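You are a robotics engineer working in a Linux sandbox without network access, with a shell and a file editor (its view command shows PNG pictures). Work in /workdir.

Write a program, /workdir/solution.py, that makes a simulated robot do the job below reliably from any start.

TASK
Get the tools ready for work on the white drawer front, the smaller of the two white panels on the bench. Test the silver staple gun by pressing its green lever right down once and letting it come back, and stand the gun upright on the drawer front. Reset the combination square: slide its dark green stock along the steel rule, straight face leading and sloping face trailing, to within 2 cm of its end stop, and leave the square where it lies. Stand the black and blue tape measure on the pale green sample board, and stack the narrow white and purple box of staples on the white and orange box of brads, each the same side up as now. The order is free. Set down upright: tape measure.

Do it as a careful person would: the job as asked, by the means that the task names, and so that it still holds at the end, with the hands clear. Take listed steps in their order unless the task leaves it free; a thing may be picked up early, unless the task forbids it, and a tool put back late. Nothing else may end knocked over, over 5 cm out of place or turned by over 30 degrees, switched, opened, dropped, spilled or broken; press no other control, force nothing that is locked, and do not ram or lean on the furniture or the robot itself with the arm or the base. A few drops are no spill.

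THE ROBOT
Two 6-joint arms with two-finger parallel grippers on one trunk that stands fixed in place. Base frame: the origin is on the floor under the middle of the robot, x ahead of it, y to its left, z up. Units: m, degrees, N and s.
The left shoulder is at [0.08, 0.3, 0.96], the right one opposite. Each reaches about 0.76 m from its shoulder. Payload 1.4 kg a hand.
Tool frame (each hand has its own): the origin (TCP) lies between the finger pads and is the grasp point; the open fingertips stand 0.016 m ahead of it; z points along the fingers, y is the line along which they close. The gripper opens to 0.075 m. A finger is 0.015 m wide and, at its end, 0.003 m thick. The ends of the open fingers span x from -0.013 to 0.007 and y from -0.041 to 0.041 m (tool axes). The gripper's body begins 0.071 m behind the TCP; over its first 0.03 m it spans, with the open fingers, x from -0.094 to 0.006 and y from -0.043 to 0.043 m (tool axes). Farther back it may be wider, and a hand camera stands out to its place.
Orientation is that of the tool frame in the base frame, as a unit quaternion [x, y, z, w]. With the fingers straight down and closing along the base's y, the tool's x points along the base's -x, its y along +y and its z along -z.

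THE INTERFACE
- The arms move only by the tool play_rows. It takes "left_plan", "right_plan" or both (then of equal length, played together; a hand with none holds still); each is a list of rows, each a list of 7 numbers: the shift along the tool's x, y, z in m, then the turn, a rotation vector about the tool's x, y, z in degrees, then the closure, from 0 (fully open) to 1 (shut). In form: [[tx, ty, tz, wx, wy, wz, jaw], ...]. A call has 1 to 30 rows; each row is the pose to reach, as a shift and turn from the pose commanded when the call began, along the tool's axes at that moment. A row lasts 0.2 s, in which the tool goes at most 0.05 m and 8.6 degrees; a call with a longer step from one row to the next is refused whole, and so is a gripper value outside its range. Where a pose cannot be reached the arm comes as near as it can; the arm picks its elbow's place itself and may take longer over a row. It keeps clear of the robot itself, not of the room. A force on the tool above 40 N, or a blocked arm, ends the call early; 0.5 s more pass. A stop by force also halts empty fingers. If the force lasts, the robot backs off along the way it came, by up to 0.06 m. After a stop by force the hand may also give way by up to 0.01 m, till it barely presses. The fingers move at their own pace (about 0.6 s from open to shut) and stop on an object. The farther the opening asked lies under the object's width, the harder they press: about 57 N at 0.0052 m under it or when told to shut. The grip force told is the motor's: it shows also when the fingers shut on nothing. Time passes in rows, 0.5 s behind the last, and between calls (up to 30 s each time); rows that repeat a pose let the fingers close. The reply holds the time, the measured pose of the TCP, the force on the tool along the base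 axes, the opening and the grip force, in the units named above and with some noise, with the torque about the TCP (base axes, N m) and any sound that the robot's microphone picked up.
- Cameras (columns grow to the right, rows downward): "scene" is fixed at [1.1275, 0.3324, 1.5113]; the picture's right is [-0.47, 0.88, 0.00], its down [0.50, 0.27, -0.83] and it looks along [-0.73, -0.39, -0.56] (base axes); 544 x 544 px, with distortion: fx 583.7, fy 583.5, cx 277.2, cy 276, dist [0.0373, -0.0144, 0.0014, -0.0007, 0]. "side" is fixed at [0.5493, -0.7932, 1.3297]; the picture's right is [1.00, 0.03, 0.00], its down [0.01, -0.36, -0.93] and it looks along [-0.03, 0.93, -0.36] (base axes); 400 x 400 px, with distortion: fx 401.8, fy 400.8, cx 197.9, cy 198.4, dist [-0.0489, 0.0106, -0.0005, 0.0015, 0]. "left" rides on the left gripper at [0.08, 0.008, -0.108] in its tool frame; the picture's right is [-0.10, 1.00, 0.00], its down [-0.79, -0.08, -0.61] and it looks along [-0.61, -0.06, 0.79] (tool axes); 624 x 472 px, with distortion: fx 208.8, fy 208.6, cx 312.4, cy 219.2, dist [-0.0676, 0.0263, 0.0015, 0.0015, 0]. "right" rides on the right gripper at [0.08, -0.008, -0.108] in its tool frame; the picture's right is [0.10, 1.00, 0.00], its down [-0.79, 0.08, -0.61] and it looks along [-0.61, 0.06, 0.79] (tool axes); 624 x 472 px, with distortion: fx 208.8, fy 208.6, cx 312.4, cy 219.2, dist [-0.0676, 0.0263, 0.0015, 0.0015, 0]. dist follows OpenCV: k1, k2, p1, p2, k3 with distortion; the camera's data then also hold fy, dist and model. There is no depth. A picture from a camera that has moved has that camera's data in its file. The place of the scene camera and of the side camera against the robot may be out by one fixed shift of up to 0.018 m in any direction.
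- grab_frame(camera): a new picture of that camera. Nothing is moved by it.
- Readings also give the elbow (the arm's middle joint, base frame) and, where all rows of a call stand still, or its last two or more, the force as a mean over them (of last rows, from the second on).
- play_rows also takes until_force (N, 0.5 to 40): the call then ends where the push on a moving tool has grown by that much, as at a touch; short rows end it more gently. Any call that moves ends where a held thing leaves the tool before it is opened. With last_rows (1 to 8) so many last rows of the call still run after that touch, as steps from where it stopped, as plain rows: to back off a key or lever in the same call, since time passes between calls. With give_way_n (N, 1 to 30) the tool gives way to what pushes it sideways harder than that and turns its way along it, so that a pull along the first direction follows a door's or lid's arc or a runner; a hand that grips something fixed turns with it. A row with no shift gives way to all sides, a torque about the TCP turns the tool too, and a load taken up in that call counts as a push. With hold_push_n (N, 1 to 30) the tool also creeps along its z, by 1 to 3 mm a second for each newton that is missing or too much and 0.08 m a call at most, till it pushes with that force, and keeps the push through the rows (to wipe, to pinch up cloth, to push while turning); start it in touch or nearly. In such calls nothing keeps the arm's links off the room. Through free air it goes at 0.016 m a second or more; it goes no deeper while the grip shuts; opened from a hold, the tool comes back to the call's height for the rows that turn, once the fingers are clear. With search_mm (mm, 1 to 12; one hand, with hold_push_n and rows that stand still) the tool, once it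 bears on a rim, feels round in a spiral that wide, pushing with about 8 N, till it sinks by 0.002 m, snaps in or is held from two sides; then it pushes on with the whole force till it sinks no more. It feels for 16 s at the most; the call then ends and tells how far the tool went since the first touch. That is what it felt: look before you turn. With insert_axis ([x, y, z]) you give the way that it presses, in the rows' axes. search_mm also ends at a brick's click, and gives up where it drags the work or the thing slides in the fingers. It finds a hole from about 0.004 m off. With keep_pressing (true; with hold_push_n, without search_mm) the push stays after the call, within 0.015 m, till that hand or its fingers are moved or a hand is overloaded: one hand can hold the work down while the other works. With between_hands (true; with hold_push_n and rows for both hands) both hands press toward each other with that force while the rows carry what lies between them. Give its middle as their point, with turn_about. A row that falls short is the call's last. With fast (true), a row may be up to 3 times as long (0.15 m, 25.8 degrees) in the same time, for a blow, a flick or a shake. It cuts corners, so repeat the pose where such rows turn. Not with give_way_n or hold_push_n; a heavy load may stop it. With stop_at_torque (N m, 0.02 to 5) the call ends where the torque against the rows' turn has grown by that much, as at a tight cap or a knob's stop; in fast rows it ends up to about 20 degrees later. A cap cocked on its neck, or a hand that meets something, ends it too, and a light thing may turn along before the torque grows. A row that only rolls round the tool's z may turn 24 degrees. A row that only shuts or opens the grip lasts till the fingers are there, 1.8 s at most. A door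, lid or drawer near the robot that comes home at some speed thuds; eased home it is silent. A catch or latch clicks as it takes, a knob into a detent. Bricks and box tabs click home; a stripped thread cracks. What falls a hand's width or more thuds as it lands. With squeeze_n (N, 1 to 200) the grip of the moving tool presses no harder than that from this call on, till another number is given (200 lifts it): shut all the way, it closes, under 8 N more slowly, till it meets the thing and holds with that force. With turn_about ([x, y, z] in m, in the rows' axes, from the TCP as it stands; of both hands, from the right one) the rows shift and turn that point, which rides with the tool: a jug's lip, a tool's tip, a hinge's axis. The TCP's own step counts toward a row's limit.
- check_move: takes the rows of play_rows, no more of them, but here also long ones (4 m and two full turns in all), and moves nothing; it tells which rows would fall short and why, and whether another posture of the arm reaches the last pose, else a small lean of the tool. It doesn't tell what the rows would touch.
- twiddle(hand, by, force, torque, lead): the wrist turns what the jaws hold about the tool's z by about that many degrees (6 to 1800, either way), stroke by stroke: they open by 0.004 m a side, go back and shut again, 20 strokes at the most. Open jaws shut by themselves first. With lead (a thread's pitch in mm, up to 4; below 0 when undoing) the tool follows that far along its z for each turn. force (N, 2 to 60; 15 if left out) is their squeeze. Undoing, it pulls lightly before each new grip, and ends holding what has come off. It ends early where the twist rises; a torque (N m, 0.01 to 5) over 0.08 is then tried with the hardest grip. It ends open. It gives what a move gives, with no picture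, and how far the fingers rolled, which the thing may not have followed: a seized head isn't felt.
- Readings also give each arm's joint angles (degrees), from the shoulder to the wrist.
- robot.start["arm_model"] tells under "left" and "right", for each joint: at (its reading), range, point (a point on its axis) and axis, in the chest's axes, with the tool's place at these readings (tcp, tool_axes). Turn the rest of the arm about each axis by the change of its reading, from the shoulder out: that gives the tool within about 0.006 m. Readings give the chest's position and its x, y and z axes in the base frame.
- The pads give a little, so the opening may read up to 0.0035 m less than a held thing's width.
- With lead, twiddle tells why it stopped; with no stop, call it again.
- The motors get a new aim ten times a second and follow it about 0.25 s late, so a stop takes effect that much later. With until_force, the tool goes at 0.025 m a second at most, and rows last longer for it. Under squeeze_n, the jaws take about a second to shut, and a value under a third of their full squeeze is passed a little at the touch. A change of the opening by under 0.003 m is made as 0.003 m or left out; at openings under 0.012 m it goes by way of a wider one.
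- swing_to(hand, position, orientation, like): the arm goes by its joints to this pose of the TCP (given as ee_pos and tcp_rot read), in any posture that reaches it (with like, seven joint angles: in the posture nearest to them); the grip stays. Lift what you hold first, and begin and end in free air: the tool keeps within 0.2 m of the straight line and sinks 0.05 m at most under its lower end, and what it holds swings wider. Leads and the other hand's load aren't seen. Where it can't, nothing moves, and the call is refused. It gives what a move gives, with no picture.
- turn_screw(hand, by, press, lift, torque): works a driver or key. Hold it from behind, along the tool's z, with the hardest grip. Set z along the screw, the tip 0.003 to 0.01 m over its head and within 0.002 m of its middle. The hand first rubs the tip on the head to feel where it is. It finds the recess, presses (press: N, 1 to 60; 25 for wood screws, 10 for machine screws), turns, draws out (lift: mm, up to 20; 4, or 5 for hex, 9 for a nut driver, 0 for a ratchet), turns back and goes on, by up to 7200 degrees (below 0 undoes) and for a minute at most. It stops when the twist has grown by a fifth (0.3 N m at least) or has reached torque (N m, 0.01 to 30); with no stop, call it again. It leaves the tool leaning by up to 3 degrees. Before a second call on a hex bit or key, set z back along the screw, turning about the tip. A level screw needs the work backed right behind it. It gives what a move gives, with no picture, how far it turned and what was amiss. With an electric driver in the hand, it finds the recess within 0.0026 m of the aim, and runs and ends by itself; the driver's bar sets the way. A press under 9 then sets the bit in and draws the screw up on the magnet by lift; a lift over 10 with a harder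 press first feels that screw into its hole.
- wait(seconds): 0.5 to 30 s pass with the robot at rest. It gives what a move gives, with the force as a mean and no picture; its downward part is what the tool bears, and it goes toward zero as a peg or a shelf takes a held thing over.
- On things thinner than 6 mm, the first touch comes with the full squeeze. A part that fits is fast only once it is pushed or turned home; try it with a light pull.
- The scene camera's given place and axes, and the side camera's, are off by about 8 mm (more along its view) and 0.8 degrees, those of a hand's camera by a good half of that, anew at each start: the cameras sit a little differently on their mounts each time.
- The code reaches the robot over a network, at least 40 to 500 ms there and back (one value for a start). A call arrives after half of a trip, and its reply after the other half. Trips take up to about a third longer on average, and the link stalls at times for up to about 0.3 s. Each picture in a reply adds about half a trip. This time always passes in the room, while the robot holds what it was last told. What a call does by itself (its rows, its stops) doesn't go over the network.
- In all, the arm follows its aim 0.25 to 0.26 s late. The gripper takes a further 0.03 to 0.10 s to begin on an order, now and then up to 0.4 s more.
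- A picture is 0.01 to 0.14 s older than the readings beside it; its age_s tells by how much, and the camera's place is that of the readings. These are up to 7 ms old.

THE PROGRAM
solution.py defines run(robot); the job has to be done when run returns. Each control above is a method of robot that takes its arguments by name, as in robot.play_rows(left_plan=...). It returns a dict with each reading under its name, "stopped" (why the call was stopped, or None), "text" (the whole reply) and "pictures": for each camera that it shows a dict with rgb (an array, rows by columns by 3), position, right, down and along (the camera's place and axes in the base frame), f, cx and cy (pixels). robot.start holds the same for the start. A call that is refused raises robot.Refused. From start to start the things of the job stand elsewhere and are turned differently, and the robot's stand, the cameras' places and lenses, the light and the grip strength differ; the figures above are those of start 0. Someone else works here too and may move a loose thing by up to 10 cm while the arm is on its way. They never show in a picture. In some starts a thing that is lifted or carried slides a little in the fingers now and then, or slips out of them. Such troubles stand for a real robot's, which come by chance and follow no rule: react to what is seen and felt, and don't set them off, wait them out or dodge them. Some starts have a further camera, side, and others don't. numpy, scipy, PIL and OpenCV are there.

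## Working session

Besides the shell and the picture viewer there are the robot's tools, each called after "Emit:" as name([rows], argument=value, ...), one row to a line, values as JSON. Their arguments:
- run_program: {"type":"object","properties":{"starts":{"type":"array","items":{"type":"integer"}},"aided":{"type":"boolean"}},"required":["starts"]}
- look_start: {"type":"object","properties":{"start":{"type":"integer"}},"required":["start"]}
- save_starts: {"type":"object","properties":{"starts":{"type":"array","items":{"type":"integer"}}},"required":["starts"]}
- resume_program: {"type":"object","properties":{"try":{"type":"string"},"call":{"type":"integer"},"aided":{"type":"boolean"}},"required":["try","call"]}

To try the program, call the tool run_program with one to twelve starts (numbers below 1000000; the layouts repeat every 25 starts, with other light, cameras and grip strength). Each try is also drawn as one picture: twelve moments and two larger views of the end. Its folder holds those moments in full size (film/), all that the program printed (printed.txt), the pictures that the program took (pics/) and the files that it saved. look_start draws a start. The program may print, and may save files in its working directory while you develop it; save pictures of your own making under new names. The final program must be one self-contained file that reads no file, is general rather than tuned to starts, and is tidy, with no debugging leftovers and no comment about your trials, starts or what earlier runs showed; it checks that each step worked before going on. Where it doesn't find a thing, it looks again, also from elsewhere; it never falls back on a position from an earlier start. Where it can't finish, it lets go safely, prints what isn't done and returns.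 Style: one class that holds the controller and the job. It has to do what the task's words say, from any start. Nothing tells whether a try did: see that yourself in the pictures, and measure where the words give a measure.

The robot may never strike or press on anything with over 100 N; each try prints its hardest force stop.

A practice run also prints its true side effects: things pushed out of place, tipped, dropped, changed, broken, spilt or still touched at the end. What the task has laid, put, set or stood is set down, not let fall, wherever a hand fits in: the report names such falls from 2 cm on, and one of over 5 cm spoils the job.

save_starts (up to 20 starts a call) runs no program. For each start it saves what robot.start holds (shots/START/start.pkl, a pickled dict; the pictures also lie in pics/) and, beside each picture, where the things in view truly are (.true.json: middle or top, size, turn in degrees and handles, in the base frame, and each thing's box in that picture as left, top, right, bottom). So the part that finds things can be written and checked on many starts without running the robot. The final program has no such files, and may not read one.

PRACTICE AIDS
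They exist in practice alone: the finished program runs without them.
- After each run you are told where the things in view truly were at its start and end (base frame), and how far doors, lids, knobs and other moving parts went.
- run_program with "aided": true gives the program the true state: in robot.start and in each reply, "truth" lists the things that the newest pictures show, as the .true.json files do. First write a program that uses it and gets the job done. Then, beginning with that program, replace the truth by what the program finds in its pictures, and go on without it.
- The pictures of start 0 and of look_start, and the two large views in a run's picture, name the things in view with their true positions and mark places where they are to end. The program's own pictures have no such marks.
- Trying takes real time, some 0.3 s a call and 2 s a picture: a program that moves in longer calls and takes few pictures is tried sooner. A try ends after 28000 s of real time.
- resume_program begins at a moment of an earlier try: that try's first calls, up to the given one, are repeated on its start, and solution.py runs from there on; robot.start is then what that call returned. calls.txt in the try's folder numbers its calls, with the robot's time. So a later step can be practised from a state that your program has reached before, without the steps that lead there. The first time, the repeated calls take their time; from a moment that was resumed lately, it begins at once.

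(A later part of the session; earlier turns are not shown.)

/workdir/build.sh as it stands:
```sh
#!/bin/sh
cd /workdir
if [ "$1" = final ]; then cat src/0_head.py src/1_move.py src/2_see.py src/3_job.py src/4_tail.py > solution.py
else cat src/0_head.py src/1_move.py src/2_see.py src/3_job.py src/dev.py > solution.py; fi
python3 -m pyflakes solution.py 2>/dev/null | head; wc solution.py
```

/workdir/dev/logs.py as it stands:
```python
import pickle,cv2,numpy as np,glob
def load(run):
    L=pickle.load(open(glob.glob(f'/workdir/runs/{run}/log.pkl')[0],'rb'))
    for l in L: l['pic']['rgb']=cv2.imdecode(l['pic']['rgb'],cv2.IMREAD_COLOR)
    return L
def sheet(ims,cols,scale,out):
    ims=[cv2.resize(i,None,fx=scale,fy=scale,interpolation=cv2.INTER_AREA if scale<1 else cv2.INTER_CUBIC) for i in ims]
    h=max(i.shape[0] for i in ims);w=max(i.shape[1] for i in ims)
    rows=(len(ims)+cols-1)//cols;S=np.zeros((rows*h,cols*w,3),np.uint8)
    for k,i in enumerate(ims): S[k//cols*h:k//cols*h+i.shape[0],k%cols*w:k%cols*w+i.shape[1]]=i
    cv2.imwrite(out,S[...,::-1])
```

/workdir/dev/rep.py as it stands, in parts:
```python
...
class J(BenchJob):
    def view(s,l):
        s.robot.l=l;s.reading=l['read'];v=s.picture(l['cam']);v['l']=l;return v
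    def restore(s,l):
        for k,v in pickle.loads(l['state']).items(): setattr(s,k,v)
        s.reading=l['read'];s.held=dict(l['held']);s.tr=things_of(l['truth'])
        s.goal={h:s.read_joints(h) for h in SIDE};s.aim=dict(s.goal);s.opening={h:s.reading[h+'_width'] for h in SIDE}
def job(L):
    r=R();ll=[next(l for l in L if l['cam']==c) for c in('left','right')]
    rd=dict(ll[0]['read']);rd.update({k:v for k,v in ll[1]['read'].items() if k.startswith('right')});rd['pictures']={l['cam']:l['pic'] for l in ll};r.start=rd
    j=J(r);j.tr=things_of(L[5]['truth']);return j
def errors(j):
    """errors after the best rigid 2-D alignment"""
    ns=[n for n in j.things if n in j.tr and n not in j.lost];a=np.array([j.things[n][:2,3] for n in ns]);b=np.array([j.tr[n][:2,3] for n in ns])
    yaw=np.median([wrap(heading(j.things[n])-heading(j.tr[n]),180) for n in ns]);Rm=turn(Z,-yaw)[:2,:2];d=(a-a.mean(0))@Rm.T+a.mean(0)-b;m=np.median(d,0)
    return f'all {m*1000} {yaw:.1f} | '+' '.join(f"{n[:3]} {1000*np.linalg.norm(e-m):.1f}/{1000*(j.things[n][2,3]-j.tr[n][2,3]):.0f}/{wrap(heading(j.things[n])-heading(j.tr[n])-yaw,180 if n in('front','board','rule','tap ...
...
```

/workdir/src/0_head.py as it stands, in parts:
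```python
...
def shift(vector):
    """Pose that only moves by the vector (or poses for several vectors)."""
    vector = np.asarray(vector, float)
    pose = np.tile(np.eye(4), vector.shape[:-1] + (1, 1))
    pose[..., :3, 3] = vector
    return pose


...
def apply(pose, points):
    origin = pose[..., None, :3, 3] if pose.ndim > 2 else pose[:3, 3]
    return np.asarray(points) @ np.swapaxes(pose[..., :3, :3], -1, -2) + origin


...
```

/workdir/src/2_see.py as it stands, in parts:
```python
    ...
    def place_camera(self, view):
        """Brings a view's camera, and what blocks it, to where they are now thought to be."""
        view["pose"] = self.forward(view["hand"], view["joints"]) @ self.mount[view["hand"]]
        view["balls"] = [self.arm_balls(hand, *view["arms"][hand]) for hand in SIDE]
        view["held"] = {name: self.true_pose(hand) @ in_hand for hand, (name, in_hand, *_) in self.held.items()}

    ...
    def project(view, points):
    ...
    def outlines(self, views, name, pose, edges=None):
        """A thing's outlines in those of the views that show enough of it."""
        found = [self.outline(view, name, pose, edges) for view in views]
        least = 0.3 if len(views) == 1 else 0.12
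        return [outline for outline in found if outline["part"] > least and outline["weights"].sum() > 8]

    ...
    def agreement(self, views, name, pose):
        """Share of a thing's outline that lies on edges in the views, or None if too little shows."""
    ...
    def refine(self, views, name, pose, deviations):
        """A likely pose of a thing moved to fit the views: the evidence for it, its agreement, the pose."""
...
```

```bash
cd /workdir; cat src/dev.py; cat dev/rep.py; cat dev/t_pics.py; ls dev
```

```text
import pickle, traceback, time
np.set_printoptions(precision=1, suppress=True, linewidth=220)
NAMES = {"staple gun": "gun", "painted sample board": "board", "drawer front": "front", "combination square": "rule",
         "tape measure": "tape", "staple box": "staples", "brad box": "brads"}
KNOWN = ("clock", "left", "right", "chest", "stops so far")
class Dev(BenchJob):
    notes, log, T, stage = [], [], {}, "start"
    def say(self, text):
        self.notes.append(f"{self.reading['clock']:6.1f} {text}")
    def absorb(self, truth):
        for t in truth or []:
            old = self.T.get(t["name"])
            if old and "lamp" not in t["name"] and t["name"] not in ("staple gun lever", "square stock") and NAMES.get(t["name"]) not in [h[0] for h in self.held.values()]:
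                d = np.array(t["centre"]) - old["centre"]
                if np.abs(d).max() > 0.006 or abs(t.get("tilt", 0) - old.get("tilt", 0)) > 8:
                    self.say(f"JUMP {t['name']} {d * 1000} yaw {t.get('yaw', 0) - old.get('yaw', 0)} tilt {t.get('tilt')} R {np.round(self.reading['right_ee_pos'], 3).tolist()} L {np.round(self.reading['left_ee_pos'], 3).tolist()}")
            self.T[t["name"]] = t
    def truth_of(self, name):
        t = self.T.get({v: k for k, v in NAMES.items()}.get(name, "square stock"))
        if not t: return ""
        extra = self.T.get("staple gun lever", {}).get("now") if name == "gun" else self.T.get("combination square", {}).get("centre") if name == "stock" else ""
        return f"{t['centre']} {t.get('yaw', t.get('now'))} t{t.get('tilt', '')} {extra}"
    def send(self, hand, aims):
        try:
            super().send(hand, aims)
        finally:
            self.absorb(self.reading.get("truth"))
            odd = [l for l in self.reading["text"].splitlines() if not l.startswith(KNOWN)]
            if odd: self.say(f"TEXT {odd}")
            if self.stage == "test_gun" and self.push[hand][2] < -20: self.state("press", hand)
    def drive(self, hand, path, speed, push=None):
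        try:
            super().drive(hand, path, speed, push)
        finally:
            if push is not None or hand in self.held or np.any(self.push[hand]): self.state("move", hand)
    def state(self, what, hand):
        name = self.held[hand][0] if hand in self.held else {"test_gun": "gun", "stand_gun": "gun", "stand_tape": "tape", "stack_boxes": "staples"}.get(self.stage, "stock")
        q = self.read_joints(hand); e = (self.true_pose(hand) - self.forward(hand, self.goal[hand]))[:3, 3] * 1000
        self.say(f"  {what} {hand[0]} z {1000 * (self.true_pose(hand)[2, 3] - BENCH):.1f} F {self.push[hand][:3]} err {e} defl {q - self.aim[hand]} Fz {self.reading[hand + '_wrist_force'][2]} w {self.reading[hand + '_width']} {self.truth_of(name)}")
    def grip(self, hand, opening):
        width = super().grip(hand, opening); self.state("grip", hand); return width
    def picture(self, hand):
        robot = self.robot
        class Spy:
            def grab_frame(_, camera):
                r = robot.grab_frame(camera=camera); self.absorb(r.get("truth")); return r
        self.robot = Spy()
        try: view = super().picture(hand)
        finally: self.robot = robot
        pic = {k: v for k, v in view.items() if k not in ("image", "arms", "joints", "hand")}
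        self.log.append(dict(tag=self.stage, cam=hand, pic=dict(pic, rgb=cv2.imencode(".png", view["rgb"])[1]), truth=dict(self.T), held=dict(self.held),
                             read={k: v for k, v in self.reading.items() if k not in ("pictures", "truth", "arm_model")},
                             state=pickle.dumps({k: getattr(self, k) for k in ("stand", "offset", "mount", "given_mount", "things", "lost", "spread")})))
        self.views = getattr(self, "views", [])[-5:] + [view]
        return view
    def marks(self, views):
        return " ".join(f"{k[:3]} {v:.2f}" for k, v in ((k, self.agreement(views, k, p)) for k, p in self.things.items()) if v is not None) + f" {self.lost or ''}"
    def inspect(self, hand, name):
        rel = lambda: np.linalg.inv(self.things[name]) @ self.true_pose(hand)
        a = rel()
        try: super().inspect(hand, name)
        finally:
            b = rel(); self.log[-1]["tag"] += ":" + name
            self.say(f"  look#{len(self.log) - 1} {name} step {(b - a)[:3, 3] * 1000} {rotation_vector(b @ np.linalg.inv(a))} at {b[:3, 3] * 1000} | {self.marks(self.views[-1:])}")
    def survey(self, *a):
        self.stage = "survey"; t = time.process_time(); super().survey(*a)
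        errors = " ".join(f"{n[:3]} {(self.things[n][:2, 3] - self.T[k]['centre'][:2]) * 1000}" for k, n in NAMES.items() if k in self.T and n in self.things)
        self.say(f"survey#{len(self.log) - 6} {a} {time.process_time() - t:.0f}s {self.marks(self.views)} {errors}" + (f" slide {self.slide_left():.4f}" if "rule" in self.things and "stock" in self.things else ""))
    def search(self, views, name, enough):
        found = super().search(views, name, enough)
        if len(self.log) > 6: self.say(f"  search {name} {enough:.2f} {found}")
        return found
    def transfer(self, name, support, hand, grasp, opening, place, lift):
        self.say(f"transfer {name} {support} {hand} tilt {np.degrees(np.arcsin(grasp[0, 2])):.0f} open {opening} h {grasp[2, 3]:.3f} turn {wrap(heading(place) - heading(self.things[name])):.0f} lift {lift:.3f}")
        super().transfer(name, support, hand, grasp, opening, place, lift)
def staged(name):
    def step(self):
        self.stage = name; self.say(name)
        try: getattr(BenchJob, name)(self)
        except Exception as e:
            self.say(f"FAILED {e}"); raise
    setattr(Dev, name, step)
for name in ("test_gun", "stand_gun", "stand_tape", "stack_boxes", "reset_square"): staged(name)
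def run(robot):
    job = Dev(robot)
    try:
        job.absorb(robot.start.get("truth")); job.run()
    finally:
        open("notes.txt", "w").write("\n".join(job.notes) + "\n")
        pickle.dump(job.log, open("log.pkl", "wb"))
import os
os.environ['OMP_NUM_THREADS']=os.environ['OPENBLAS_NUM_THREADS']='1'
"""replay logged pictures through the perception"""
import sys,time,numpy as np,cv2,pickle
sys.path.insert(0,'/workdir/dev')
from logs import *
ns={};exec(''.join(open(f'/workdir/src/{f}.py').read() for f in('0_head','1_move','2_see','3_job')),ns)
globals().update({k:v for k,v in ns.items() if not k.startswith('__')})
np.set_printoptions(precision=1,suppress=True,linewidth=220)
NAMES={"staple gun":"gun","painted sample board":"board","drawer front":"front","combination square":"rule","tape measure":"tape","staple box":"staples","brad box":"brads"}
def things_of(T):
    th={}
    for k,n in NAMES.items():
        if k in T: t=T[k];th[n]=shift([*t['centre'][:2],t['foot_top_z'][0]])@turn(Z,t['yaw'])
    if 'rule' in th and 'square stock' in T: th['stock']=th['rule']@shift((T['square stock']['now']-.08)*X)
    return th
class R:
    def grab_frame(s,camera): return dict(pictures={camera:s.l['pic']})
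class J(BenchJob):
    def view(s,l):
        s.robot.l=l;s.reading=l['read'];v=s.picture(l['cam']);v['l']=l;return v
    def restore(s,l):
        for k,v in pickle.loads(l['state']).items(): setattr(s,k,v)
        s.reading=l['read'];s.held=dict(l['held']);s.tr=things_of(l['truth'])
        s.goal={h:s.read_joints(h) for h in SIDE};s.aim=dict(s.goal);s.opening={h:s.reading[h+'_width'] for h in SIDE}
def job(L):
    r=R();ll=[next(l for l in L if l['cam']==c) for c in('left','right')]
    rd=dict(ll[0]['read']);rd.update({k:v for k,v in ll[1]['read'].items() if k.startswith('right')});rd['pictures']={l['cam']:l['pic'] for l in ll};r.start=rd
    j=J(r);j.tr=things_of(L[5]['truth']);return j
def errors(j):
    """errors after the best rigid 2-D alignment"""
    ns=[n for n in j.things if n in j.tr and n not in j.lost];a=np.array([j.things[n][:2,3] for n in ns]);b=np.array([j.tr[n][:2,3] for n in ns])
    yaw=np.median([wrap(heading(j.things[n])-heading(j.tr[n]),180) for n in ns]);Rm=turn(Z,-yaw)[:2,:2];d=(a-a.mean(0))@Rm.T+a.mean(0)-b;m=np.median(d,0)
    return f'all {m*1000} {yaw:.1f} | '+' '.join(f"{n[:3]} {1000*np.linalg.norm(e-m):.1f}/{1000*(j.things[n][2,3]-j.tr[n][2,3]):.0f}/{wrap(heading(j.things[n])-heading(j.tr[n])-yaw,180 if n in('front','board','rule','tape') else 360):.1f}" for n,e in zip(ns,d))+f' lost {j.lost or ""}'
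def fmt(j,V): return ' '.join(f'{k[:3]} {v:.2f}' for k,v in ((k,j.agreement(V,k,p)) for k,p in j.things.items()) if v is not None)
def draw(j,v,sc=2,box=None):
    im=cv2.resize(v['rgb'],None,fx=sc,fy=sc,interpolation=cv2.INTER_CUBIC)
    j.place_camera(v)
    for n,p in j.things.items():
        o=j.outline(v,n,p)
        if len(o['points'])<2: continue
        off,cl=j.edge_offsets(o,3)
        for u,r,c in zip(o['pixels'],off,cl): cv2.circle(im,tuple(np.round((u+.5)*sc-.5).astype(int)),1,(0,0,255) if c>.5 and abs(r)<1.5 else (255,0,0),-1)
    return im if box is None else im[box[1]*sc:box[3]*sc,box[0]*sc:box[2]*sc]
from logs import *
import sys
L=load(sys.argv[1]);ims=[]
for i in map(int,sys.argv[2:]):
    l=L[i];im=l['pic']['rgb'].copy();cv2.putText(im,f"{i} {l['tag']} {l['cam']}",(5,460),0,0.8,(255,0,0),2);ims.append(im)
sheet(ims,3 if len(ims)>4 else 2,0.85 if len(ims)>4 else 1.2,'/workdir/view/a.png')
a8.py
armerr.py
armerr2.py
armerr3.py
base.py
cam.py
e1.py
e2.py
e3.py
e4.py
e5.py
e6.py
e7.py
e8.py
edgestat.py
ef.py
fake.py
fing.py
fing2.py
fitall.py
fitk.py
fits.pkl
g1.py
geo.py
geo2.py
geo3.py
kin0.py
logs.py
mont.py
mounts.pkl
rep.py
s2.py
scenecams.pkl
summ.py
t_b.py
t_close.py
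t_false.py
t_head.py
t_hook.py
t_ik.py
t_mount.py
t_pics.py
t_rect.py
t_sheet.py
t_survey.py
t_tape.py
t_tape2.py
t_tone.py
t_var.py
```

```bash
cd /workdir; git add -A src dev/*.py build.sh >/dev/null 2>&1; git commit -qm "vision-only first version" 2>&1 | tail -1; grep -n "survey\|FAILED\|JUMP\|search\|^ *[0-9.]* [a-z_]*$" runs/019_start32/notes.txt | cut -c1-330; echo; grep -n "survey\|FAILED\|JUMP\|search\|^ *[0-9.]* [a-z_]*$" runs/019_start42/notes.txt | cut -c1-330
```

```text
bash: line 128: git: command not found
1:  26.9 survey#0 (0,) 11s gun 1.00 fro 0.99 sta 0.91 sto 0.90 bra 0.97 tap 0.98 boa 1.00 rul 0.83  gun [ 4. -2.] boa [ 1.4 -0.6] fro [-0.7  0.7] rul [  6.7 -77.5] tap [ 2.3 -0.9] sta [0.2 0.3] bra [ 1.6 -0.7] slide 0.0025
2:  26.9 test_gun
16: 106.2 survey#9 (0,) 2s gun 0.99 fro 0.99 sta 0.91 sto 0.89 bra 0.96 tap 0.98 boa 0.99 rul 0.76  gun [ 2.9 -2.8] boa [ 1.  -1.5] fro [-0.7 -0.6] rul [  1.1 -79.8] tap [ 2.  -1.9] sta [ 0.2 -0.6] bra [ 0.8 -1.5] slide 0.0013
17: 106.2 stand_gun
23: 160.0 survey#18 (0,) 2s fro 1.00 sta 0.91 sto 0.90 bra 0.96 tap 0.99 boa 1.00 rul 0.78 gun 0.98  gun [ 2.5 -3.4] boa [ 1.6 -1.5] fro [-0.1 -0.8] rul [  1.9 -80.2] tap [ 2.8 -2.3] sta [ 1. -1.] bra [ 1.5 -1.7] slide 0.0012
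24: 160.0 stand_tape
40: 227.3 survey#29 (0,) 2s fro 0.99 sta 0.91 sto 0.90 bra 0.97 boa 1.00 rul 0.77 gun 0.99 tap 0.91  gun [ 3.2 -2.6] boa [ 2.2 -0.4] fro [0.5 0.2] rul [  2.5 -79.4] tap [ 2.4 -1.7] sta [ 1.5 -0.3] bra [ 2.2 -0.6] slide 0.0013
41: 227.3 stack_boxes
57: 301.8 survey#40 (0,) 2s fro 0.98 sto 0.89 bra 0.72 boa 0.94 rul 0.81 gun 0.99 tap 0.91 sta 0.90  gun [ 4.1 -2.1] boa [ 3.5 -0.5] fro [1.4 0.2] rul [  3.1 -79.4] tap [ 2.9 -1.6] sta [ 1.8 -0.9] bra [ 1.7 -0.6] slide 0.0015

1:  25.1 survey#0 (0,) 8s gun 0.99 sta 0.84 sto 0.85 fro 1.00 bra 0.90 tap 0.79 boa 1.00 rul 0.73  gun [ 0.4 -2.8] boa [-1.3 -1.3] fro [-4. -0.] rul [  -1.6 -119.7] tap [-1.2 -0.4] sta [-2.9  0.1] bra [-1.4 -1.3] slide -0.0392
2:  25.1 test_gun
15:  90.1 survey#9 (0,) 2s gun 0.97 sta 0.84 sto 0.84 fro 1.00 bra 0.91 tap 0.79 boa 1.00 rul 0.73  gun [ 0.3 -3.2] boa [-0.4 -1.9] fro [-2.9 -0.2] rul [  -0.9 -121. ] tap [-0.4 -1.7] sta [-2.5 -0.5] bra [-0.4 -2. ] slide -0.0398
16:  90.1 stand_gun
22: 145.4 survey#18 (0,) 2s sta 0.83 sto 0.84 fro 1.00 bra 0.90 tap 0.82 boa 1.00 rul 0.75 gun 0.96  gun [-0.5 -1.8] boa [-0.6 -1.1] fro [-2.9  0.3] rul [  -1.  -121.2] tap [-0.5 -1.9] sta [-2.6 -0.2] bra [-0.5 -1.6] slide -0.0404
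23: 145.4 stand_tape
39: 199.2 survey#29 (0,) 2s sta 0.84 sto 0.84 fro 1.00 bra 0.92 boa 1.00 rul 0.75 gun 0.95 tap 0.83  gun [-0.2 -1.2] boa [-0.9 -1.5] fro [-3.  -0.4] rul [  -1.  -122.1] tap [-0.3 -1.5] sta [-2.2 -0.8] bra [-0.8 -1.4] slide -0.0406
40: 199.2 stack_boxes
56: 271.3 survey#40 (0,) 2s sto 0.84 fro 1.00 bra 0.84 boa 1.00 rul 0.79 gun 0.96 tap 0.87 sta 0.87  gun [-0.1 -1.2] boa [-0.5 -1.1] fro [-2.9  0.1] rul [  -2.3 -122.4] tap [-0.1 -1.8] sta [-1.2 -1.2] bra [-0.8 -0.6] slide -0.0414
```

```bash
cd /workdir/dev; python3 t_pics.py 019_start32 0 1 2 3 4 5
```

```text
(no output)
```

View /workdir/view/a.png

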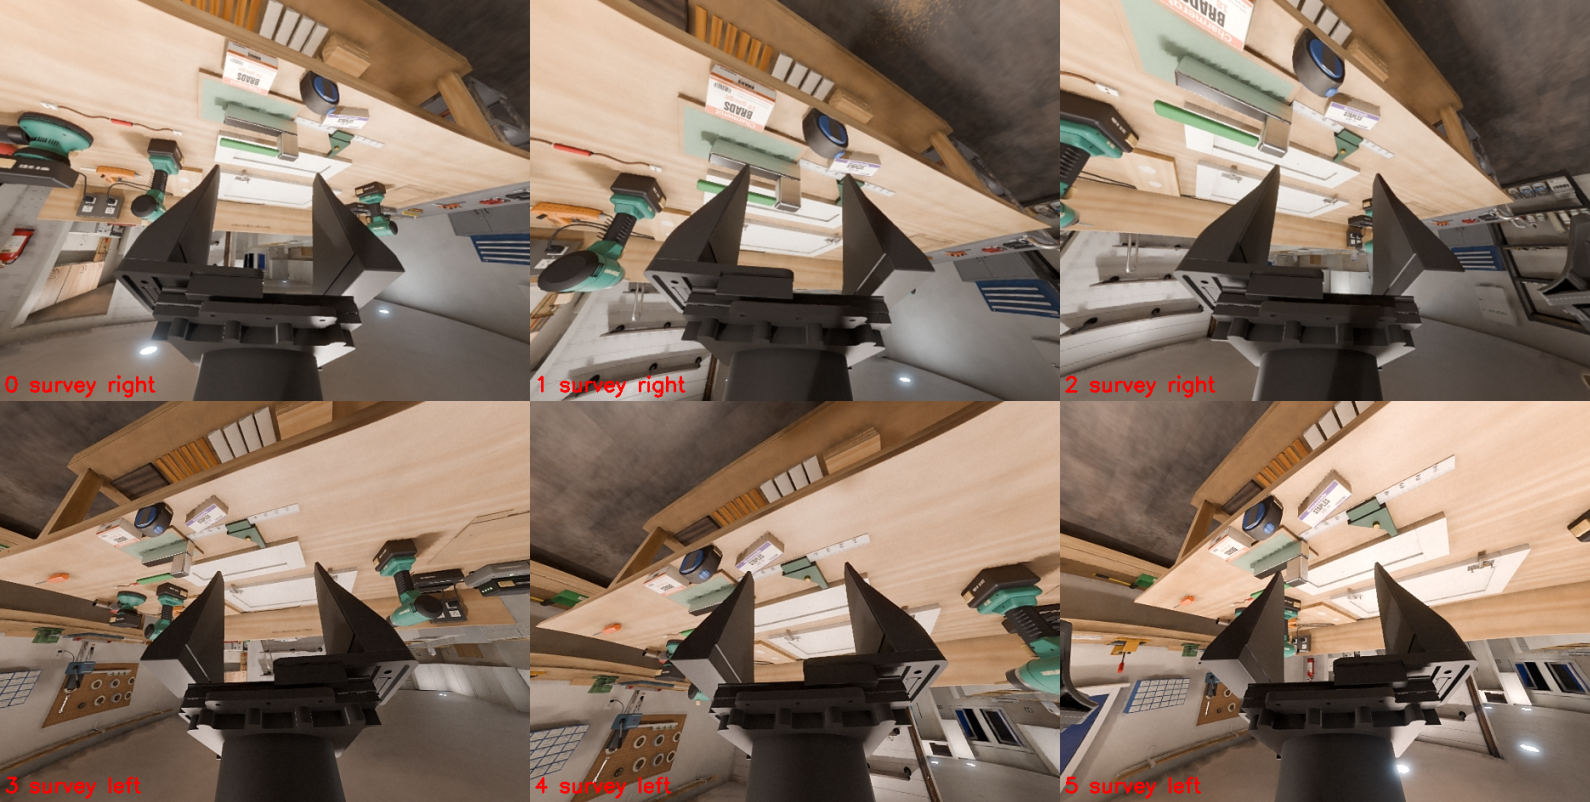

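```bash
cd /workdir/dev; cat t_survey.py; cat logs.py; cat > t_rule.py <<'E'
from rep import *
for run in sys.argv[1:]:
    L=load(run);j=job(L);j.restore(L[6]);V=[j.view(l) for l in L[:6]]
    for v in V: j.place_camera(v)
    print(run,errors(j))
    for d in np.arange(-.13,.131,.02):
        p=j.things['stock']@shift(d*X)
        o=j.outlines(V,'rule',p)
        print(f"{d:.2f} agr {j.agreement(V,'rule',p):.2f} shown {sum(x['part'] for x in o):.2f} ref",[round(float(x),2) for x in j.refine(V,'rule',p,[.005,.005,.002,.7,.7,7])[:2]])
E
python3 t_rule.py 019_start32 019_start42
```

```text
from rep import *
import glob
def survey(L,verbose=False):
    j=job(L);j.verbose=verbose;V=[j.view(l) for l in L[:7]]
    for h in SIDE: j.calibrate_mount(h,[v for v in V if v['camera']==h])
    V=[V[i] for i in(4,3,5,1,0,2,6)]
    for v in V[:6]: j.see(v,LANDMARKS)
    j.forget()
    for v in V: j.see(v)
    for rnd in range(2):
        j.take_stock(V)
        if verbose: print('  ',fmt(j,V));print('    ',errors(j))
    return j,V
RUNS=sorted(r.split('/')[-2] for r in glob.glob('../runs/01[56]*/log.pkl'))
if __name__=='__main__':
  runs=sys.argv[1:] or RUNS
  for run in runs:
    t=time.time();j,V=survey(load(run),len(runs)==1);print(run[-7:],errors(j),'%.0fs'%(time.time()-t),fmt(j,V[6:]),'min %.2f'%min(j.agreement(V,k,p) or 0 for k,p in j.things.items()))
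    if len(runs)==1: sheet([draw(j,v,2,(110,0,510,240)) for v in V],2,1,'/workdir/view/a.png')
import pickle,cv2,numpy as np,glob
def load(run):
    L=pickle.load(open(glob.glob(f'/workdir/runs/{run}/log.pkl')[0],'rb'))
    for l in L: l['pic']['rgb']=cv2.imdecode(l['pic']['rgb'],cv2.IMREAD_COLOR)
    return L
def sheet(ims,cols,scale,out):
    ims=[cv2.resize(i,None,fx=scale,fy=scale,interpolation=cv2.INTER_AREA if scale<1 else cv2.INTER_CUBIC) for i in ims]
    h=max(i.shape[0] for i in ims);w=max(i.shape[1] for i in ims)
    rows=(len(ims)+cols-1)//cols;S=np.zeros((rows*h,cols*w,3),np.uint8)
    for k,i in enumerate(ims): S[k//cols*h:k//cols*h+i.shape[0],k%cols*w:k%cols*w+i.shape[1]]=i
    cv2.imwrite(out,S[...,::-1])
019_start32 all [ 1.7 -0.4] 0.2 | gun 2.6/-0/-0.2 fro 2.2/0/0.2 sta 1.5/-0/-0.3 sto 1.4/0/-0.0 bra 0.6/0/0.1 tap 0.6/0/0.4 boa 0.7/0/-0.2 rul 77.3/-4/0.0 lost 
-0.13 agr 0.36 shown 5.09 ref [0.38, 0.36]
-0.11 agr 0.38 shown 5.26 ref [0.41, 0.37]
-0.09 agr 0.43 shown 5.31 ref [0.42, 0.38]
-0.07 agr 0.48 shown 5.32 ref [0.42, 0.38]
-0.05 agr 0.56 shown 5.29 ref [0.5, 0.42]
-0.03 agr 0.62 shown 5.22 ref [0.4, 0.37]
-0.01 agr 0.70 shown 5.17 ref [0.37, 0.35]
0.01 agr 0.72 shown 4.79 ref [0.64, 0.52]
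0.03 agr 0.71 shown 4.41 ref [0.64, 0.54]
0.05 agr 0.70 shown 4.06 ref [0.34, 0.37]
0.07 agr 0.67 shown 3.68 ref [0.32, 0.36]
0.09 agr 0.65 shown 3.30 ref [0.41, 0.44]
0.11 agr 0.62 shown 2.96 ref [0.52, 0.53]
0.13 agr 0.69 shown 2.49 ref [0.73, 0.73]
019_start42 all [-1.6 -0.9] 0.2 | gun 2.6/-0/0.2 sta 1.3/-0/0.1 sto 1.0/0/-0.2 fro 2.2/0/-0.1 bra 0.4/-0/0.1 tap 0.9/0/0.1 boa 0.5/0/-0.1 rul 118.8/-0/-0.5 lost 
-0.13 agr 0.30 shown 5.17 ref [0.29, 0.31]
-0.11 agr 0.33 shown 5.34 ref [0.23, 0.28]
-0.09 agr 0.38 shown 5.36 ref [0.38, 0.36]
-0.07 agr 0.43 shown 5.37 ref [0.36, 0.35]
-0.05 agr 0.52 shown 5.36 ref [0.35, 0.34]
-0.03 agr 0.58 shown 5.36 ref [0.3, 0.31]
-0.01 agr 0.66 shown 5.33 ref [0.57, 0.46]
0.01 agr 0.70 shown 4.98 ref [0.47, 0.42]
0.03 agr 0.71 shown 4.60 ref [0.48, 0.43]
0.05 agr 0.71 shown 4.24 ref [0.61, 0.52]
0.07 agr 0.70 shown 3.87 ref [0.61, 0.54]
0.09 agr 0.70 shown 3.49 ref [0.71, 0.63]
0.11 agr 0.68 shown 3.12 ref [0.68, 0.64]
0.13 agr 0.76 shown 2.65 ref [0.77, 0.75]
```

```bash
cd /workdir/dev; cat > t_rule2.py <<'E'
from rep import *
ims=[]
for run in sys.argv[1:]:
    L=load(run);j=job(L);j.restore(L[6]);V=[j.view(l) for l in L[:6]]
    for v in V: j.place_camera(v)
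    g=np.stack(np.meshgrid(np.arange(-.25,.25,.0007),np.arange(-.03,.03,.0007),0.003),-1)[:,:,0]
    P=apply(j.things['stock'],g)
    rows=[]
    for v in V:
        px=j.project(v,P).astype(np.float32);rows.append(cv2.remap(v['rgb'],px[...,0],px[...,1],cv2.INTER_CUBIC))
    ims.append(np.vstack(rows))
sheet(ims,2,1,'/workdir/view/a.png')
E
python3 t_rule2.py 019_start32 019_start42 019_start28 019_start43
```

```text
(no output)
```

View /workdir/view/a.png

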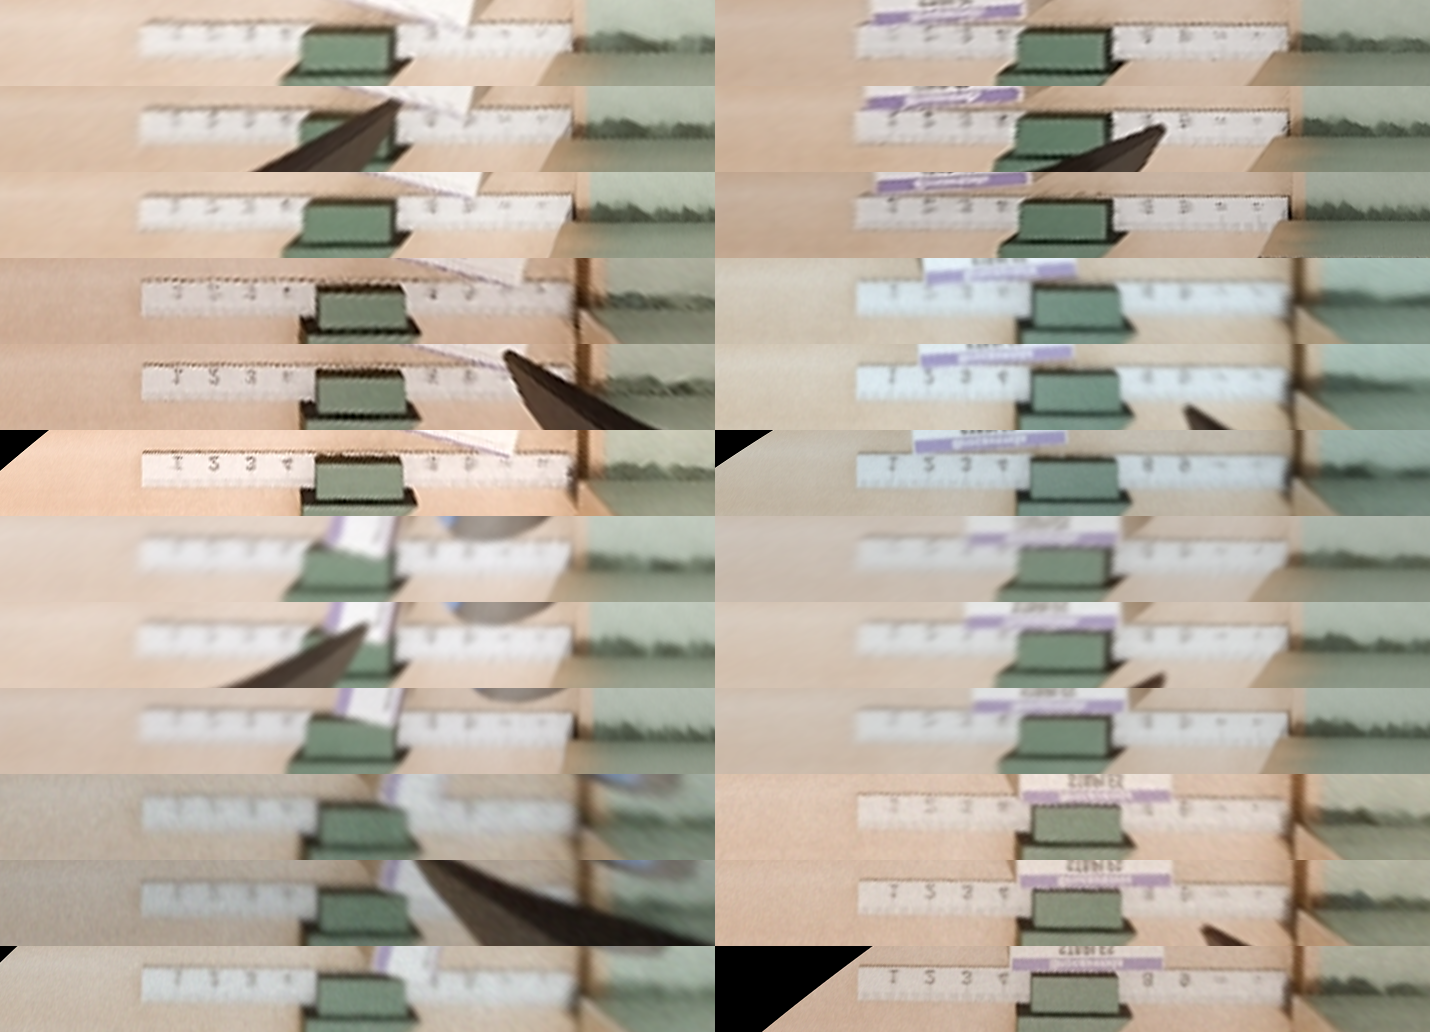

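```bash
cd /workdir; for s in 28 43; do echo == $s; awk '/reset_square/{f=1} f' runs/019_start$s/notes.txt | cut -c1-260 | head -32; done
```

```text
== 28
 311.5 reset_square
 317.3   look#46 rule step [ 0.2  1.1 -1.2] [ 0.3 -0.2  0.1] at [136.9   0.3  59.5] | fro 0.99 sto 0.81 boa 1.00 rul 0.83 tap 0.99 
 326.6   look#47 rule step [-0.7 -0.4 -0.3] [ 0.  -0.   0.1] at [136.6  -2.1  30.3] | fro 0.98 sto 0.75 boa 1.00 rul 0.85 tap 0.86 
 329.4   move r z 16.6 F [ -0.  -0. -11.] err [-4.  -4.6 -1.3] defl [ 0.  -3.6 -2.  -2.   3.2  1. ] Fz 11.7 w 0.0 [0.609, 0.041, 0.888] 0.08 t [0.57, 0.03, 0.881]
 333.6   look#48 stock step [ 0.3 -2.1 -1.7] [ 0.  -0.1 -0.2] at [ 0.3 -9.  63.4] | fro 0.97 sto 0.73 rul 0.99 
 346.3   look#49 stock step [ 2.  -0.5 -0.5] [ 0.  -0.  -0.1] at [ 0.9 -7.4 30.8] | fro 0.92 sto 0.64 rul 0.99 
 348.8   move l z 19.4 F [-0.  -0.  -2.5] err [-1.6  0.5  1. ] defl [-0.1 -0.1 -1.7  0.1  0.2 -0.2] Fz 2.7 w 0.075 [0.609, 0.041, 0.888] 0.08 t [0.57, 0.03, 0.881]
 351.0   grip l z 27.6 F [-0.  -0.  -2.5] err [1.8 1.5 9.2] defl [-0.  -0.8 -2.  -0.1  0.9 -0.3] Fz 3.0 w 0.0 [0.609, 0.042, 0.888] 0.079 t [0.57, 0.03, 0.881]
 353.0   grip l z 29.2 F [-0.  -0.  -2.5] err [  2.4 -11.9  10.9] defl [-0.7 -0.7 -2.2 -1.6 -0.6 -0.2] Fz 3.7 w 0.0748 [0.609, 0.049, 0.888] 0.0719 t [0.57, 0.03, 0.881]
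 353.0 FAILED the fingers didn't close on the stock
 354.5   move l z 29.4 F [0. 0. 0.] err [ 1.4 -7.4 11.1] defl [-0.5  0.3 -1.7  0.3 -0.4 -0.2] Fz 0.4 w 0.075 [0.609, 0.049, 0.888] 0.0719 t [0.57, 0.03, 0.881]
 363.6   move r z 22.5 F [0. 0. 0.] err [ 1.8 -1.8  4.7] defl [-0.1  0.4 -0.2  0.1  0.3  0.1] Fz 1.2 w 0.0 [0.609, 0.049, 0.888] 0.0719 t [0.57, 0.03, 0.881]
 390.1   search stock 0.50 True
 390.1 survey#50 (0,) 3s fro 0.99 sto 0.82 bra 0.96 boa 0.95 rul 0.88 gun 0.97 tap 0.95 sta 0.91  gun [-0.   4.9] boa [1.6 3.4] fro [-2.8  5.6] rul [-0.7  3.8] tap [3.5 1.7] sta [1.1 2.9] bra [1.  2.6] slide 0.0726
 390.1 reset_square
 396.3   look#56 rule step [ 0.7  1.8 -1.3] [ 0.  -0.1  0. ] at [138.1   0.5  62.7] | fro 0.98 sto 0.84 boa 1.00 rul 0.83 tap 0.99 
 398.8   look#57 rule step [ 0.2 -0.   0.1] [ 0. -0.  0.] at [137.9  -1.2  29.5] | fro 0.99 sto 0.76 boa 1.00 rul 0.83 tap 0.94 
 401.6   move r z 17.0 F [ -0.  -0. -11.] err [-3.1 -4.7 -0.8] defl [-0.1 -3.2 -3.1 -1.6  2.9  0.6] Fz 12.4 w 0.0 [0.609, 0.049, 0.888] 0.0719 t [0.57, 0.03, 0.881]
 406.0   look#58 stock step [ 0.2 -2.  -1.5] [-0.  -0.1 -0.5] at [-0.4 -7.7 64. ] | fro 0.98 sto 0.73 rul 0.98 
 411.8   look#59 stock step [ 0.1  0.1 -0. ] [ 0.  -0.  -0.4] at [-0.6 -7.2 30.6] | fro 0.92 sto 0.66 rul 0.99 
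 414.2   move l z 19.6 F [-0.  -0.  -2.5] err [-2.5  0.1  1.3] defl [ 0.  -0.4 -1.3 -0.   0.   0.1] Fz 5.0 w 0.075 [0.609, 0.049, 0.888] 0.072 t [0.57, 0.03, 0.881]
 416.4   grip l z 28.0 F [-0.  -0.  -2.5] err [0.7 0.3 9.6] defl [ 0.  -0.7 -2.3  0.3  0.7  0. ] Fz 3.1 w 0.0 [0.609, 0.047, 0.888] 0.0738 t [0.57, 0.03, 0.881]
 418.3   grip l z 29.7 F [-0.  -0.  -2.5] err [  1.3 -13.3  11.3] defl [-0.7 -0.9 -1.8 -1.7 -0.8 -0.3] Fz 5.5 w 0.0745 [0.609, 0.056, 0.888] 0.0647 t [0.57, 0.03, 0.881]
 418.3 FAILED the fingers didn't close on the stock
 420.0   move l z 29.5 F [0. 0. 0.] err [ 2.4 -6.4 11.2] defl [-0.3  0.2 -1.6  0.1 -0.3 -0.3] Fz -1.6 w 0.0745 [0.609, 0.056, 0.888] 0.0646 t [0.57, 0.03, 0.881]
 428.9   move r z 22.4 F [0. 0. 0.] err [ 0.1 -2.2  4.6] defl [-0.2  0.2  0.   0.4  0.2 -0.1] Fz -2.5 w 0.0 [0.609, 0.057, 0.888] 0.0646 t [0.57, 0.03, 0.881]
 455.5   search stock 0.50 True
 455.5 survey#60 (0,) 3s fro 0.99 sto 0.80 bra 0.96 boa 0.96 rul 0.85 gun 0.98 tap 0.94 sta 0.91  gun [0.  4.6] boa [1.6 3.5] fro [-2.8  5.6] rul [-0.9  4.3] tap [3.4 1.8] sta [1.2 2.9] bra [1.  2.4] slide 0.0654
 455.5 reset_square
 462.0   look#66 rule step [-0.3  1.8 -1.5] [ 0.1 -0.2 -0.1] at [137.7   0.3  60.4] | fro 0.99 sto 0.82 boa 1.00 rul 0.84 tap 0.97 
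 474.7   look#67 rule step [-1.1 -0.6 -0.4] [-0.  -0.1  0.1] at [135.5  -2.2  29.7] | fro 0.99 sto 0.77 boa 1.00 rul 0.86 tap 0.95 
 477.5   move r z 16.7 F [ -0.  -0. -11.] err [-4.5 -3.9 -1.2] defl [-0.  -3.  -3.5 -1.2  3.3  0.8] Fz 9.7 w 0.0 [0.609, 0.057, 0.888] 0.0646 t [0.57, 0.03, 0.881]
== 43
 400.3 reset_square
 407.2   look#49 rule step [ 0.6  0.9 -1.1] [ 0.  -0.3 -0.1] at [137.4   1.   60.8] | fro 1.00 sto 0.83 boa 1.00 rul 0.83 tap 0.71 
 414.4   look#50 rule step [-1.3 -0.1 -0.7] [0.1 0.  0.2] at [133.8  -0.1  29.3] | fro 1.00 sto 0.78 boa 0.99 rul 0.85 tap 0.98 
 422.5   move r z 15.1 F [ -0.  -0. -11.] err [-4.1 -4.8 -2.8] defl [ 0.2 -3.5 -2.1 -0.7  2.7  0.8] Fz 8.9 w 0.0 [0.559, 0.09, 0.888] 0.0802 t [0.52, 0.08, 0.881]
 426.4   look#51 stock step [-0.2  1.3 -0.5] [ 0.  -0.   0.2] at [-1.4 -4.5 64.4] | fro 1.00 sto 0.80 rul 1.00 
 436.1   look#52 stock step [ 0.5  0.1 -1. ] [-0.1  0.  -0.1] at [-1.5 -4.1 29.7] | fro 0.92 sto 0.74 rul 0.98 
 438.9   move l z 18.8 F [-0.  -0.  -2.5] err [-2.2  1.  -0.4] defl [ 0.  -0.  -1.1  0.4 -0.3  0.3] Fz 3.6 w 0.0746 [0.559, 0.09, 0.888] 0.0803 t [0.52, 0.08, 0.881]
 441.1   grip l z 27.2 F [-0.  -0.  -2.5] err [0.4 1.6 8. ] defl [ 0.  -1.1 -1.   0.1  0.3  0.2] Fz 1.6 w 0.0 [0.559, 0.09, 0.888] 0.08 t [0.52, 0.08, 0.881]
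 443.2   grip l z 28.1 F [-0.  -0.  -2.5] err [0.5 9.5 8.9] defl [ 0.5 -1.4 -0.7  0.6  1.2  0.5] Fz 5.1 w 0.0749 [0.559, 0.073, 0.888] 0.0973 t [0.52, 0.08, 0.881]
 443.2 FAILED the fingers didn't close on the stock
 444.9   move l z 28.7 F [0. 0. 0.] err [0.6 2.5 9.5] defl [ 0.1 -0.1 -1.   0.9  0.4  0.1] Fz -0.7 w 0.0749 [0.559, 0.073, 0.888] 0.0973 t [0.52, 0.08, 0.881]
 454.1   move r z 18.7 F [0. 0. 0.] err [-2.2 -1.7  0.7] defl [ 0.   0.1  0.3  0.4 -0.1 -0. ] Fz 1.7 w 0.0 [0.559, 0.073, 0.888] 0.0973 t [0.52, 0.08, 0.881]
 483.1   search stock 0.50 True
 483.1 survey#53 (0,) 3s fro 1.00 sto 0.85 bra 0.86 boa 0.99 rul 0.87 gun 0.96 tap 0.85 sta 0.84  gun [ 2.5 -1.4] boa [2.  0.5] fro [0.5 0. ] rul [3.  0.9] tap [ 2.4 -1.4] sta [2. 0.] bra [1.6 0.9] slide 0.0984
 483.1 reset_square
 489.9   look#59 rule step [ 0.3  1.  -0.7] [ 0.1 -0.3  0. ] at [137.4   0.5  60.9] | fro 1.00 sto 0.82 boa 1.00 rul 0.82 tap 0.93 
 496.9   look#60 rule step [-0.9 -0.3 -1. ] [ 0.1 -0.   0.2] at [135.9   0.6  27.5] | fro 1.00 sto 0.80 boa 1.00 rul 0.83 tap 1.00 
 501.6   move r z 14.9 F [ -0.  -0. -11.] err [-4.4 -5.3 -3. ] defl [ 0.1 -3.8 -1.5 -1.1  3.2  0.9] Fz 13.0 w 0.0 [0.559, 0.073, 0.888] 0.0973 t [0.52, 0.08, 0.881]
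 505.7   look#61 stock step [-0.4  1.1 -0.9] [-0.   0.  -0.3] at [-1.1 -3.1 64.3] | fro 1.00 sto 0.77 rul 1.00 
 519.0   look#62 stock step [ 0.6 -0.3 -0.4] [-0.1 -0.  -0. ] at [-0.4 -5.6 31.3] | fro 0.94 sto 0.71 rul 1.00 
 521.7   move l z 19.1 F [-0.  -0.  -2.5] err [-3.2  2.4 -0.1] defl [ 0.1 -0.4 -0.5  0.4 -0.2 -0. ] Fz 3.4 w 0.0749 [0.559, 0.073, 0.888] 0.0974 t [0.52, 0.08, 0.881]
 523.6   grip l z 19.4 F [-0.  -0.  -2.5] err [-3.2  1.   0.2] defl [-0.1 -0.6 -0.2  0.  -0.2 -0.3] Fz 0.2 w 0.0592 [0.559, 0.074, 0.888] 0.0969 t [0.52, 0.08, 0.882]
 529.9   move l z 29.6 F [0. 0. 0.] err [-0.  -0.9  0.6] defl [-0.1  0.  -0.2  0.1 -0.1  0. ] Fz -0.2 w 0.0 [0.56, 0.144, 0.888] 0.0272 t [0.521, 0.08, 0.881]
 532.1   grip l z 29.1 F [0. 0. 0.] err [-0.  -0.5  0.1] defl [-0.   0.  -0.  -0.  -0.1  0.1] Fz 1.0 w 0.0749 [0.56, 0.144, 0.888] 0.0272 t [0.521, 0.08, 0.881]
 532.1 FAILED stopped in row 17 (left hand): the held thing left the tool; the commanded pose is now the measured one
 540.6   move r z 54.0 F [0. 0. 0.] err [ 6.   7.7 36.1] defl [-0.2 -3.2  0.1 -1.8  3.2  0.8] Fz -1.4 w 0.0 [0.56, 0.144, 0.888] 0.0272 t [0.521, 0.08, 0.881]
```

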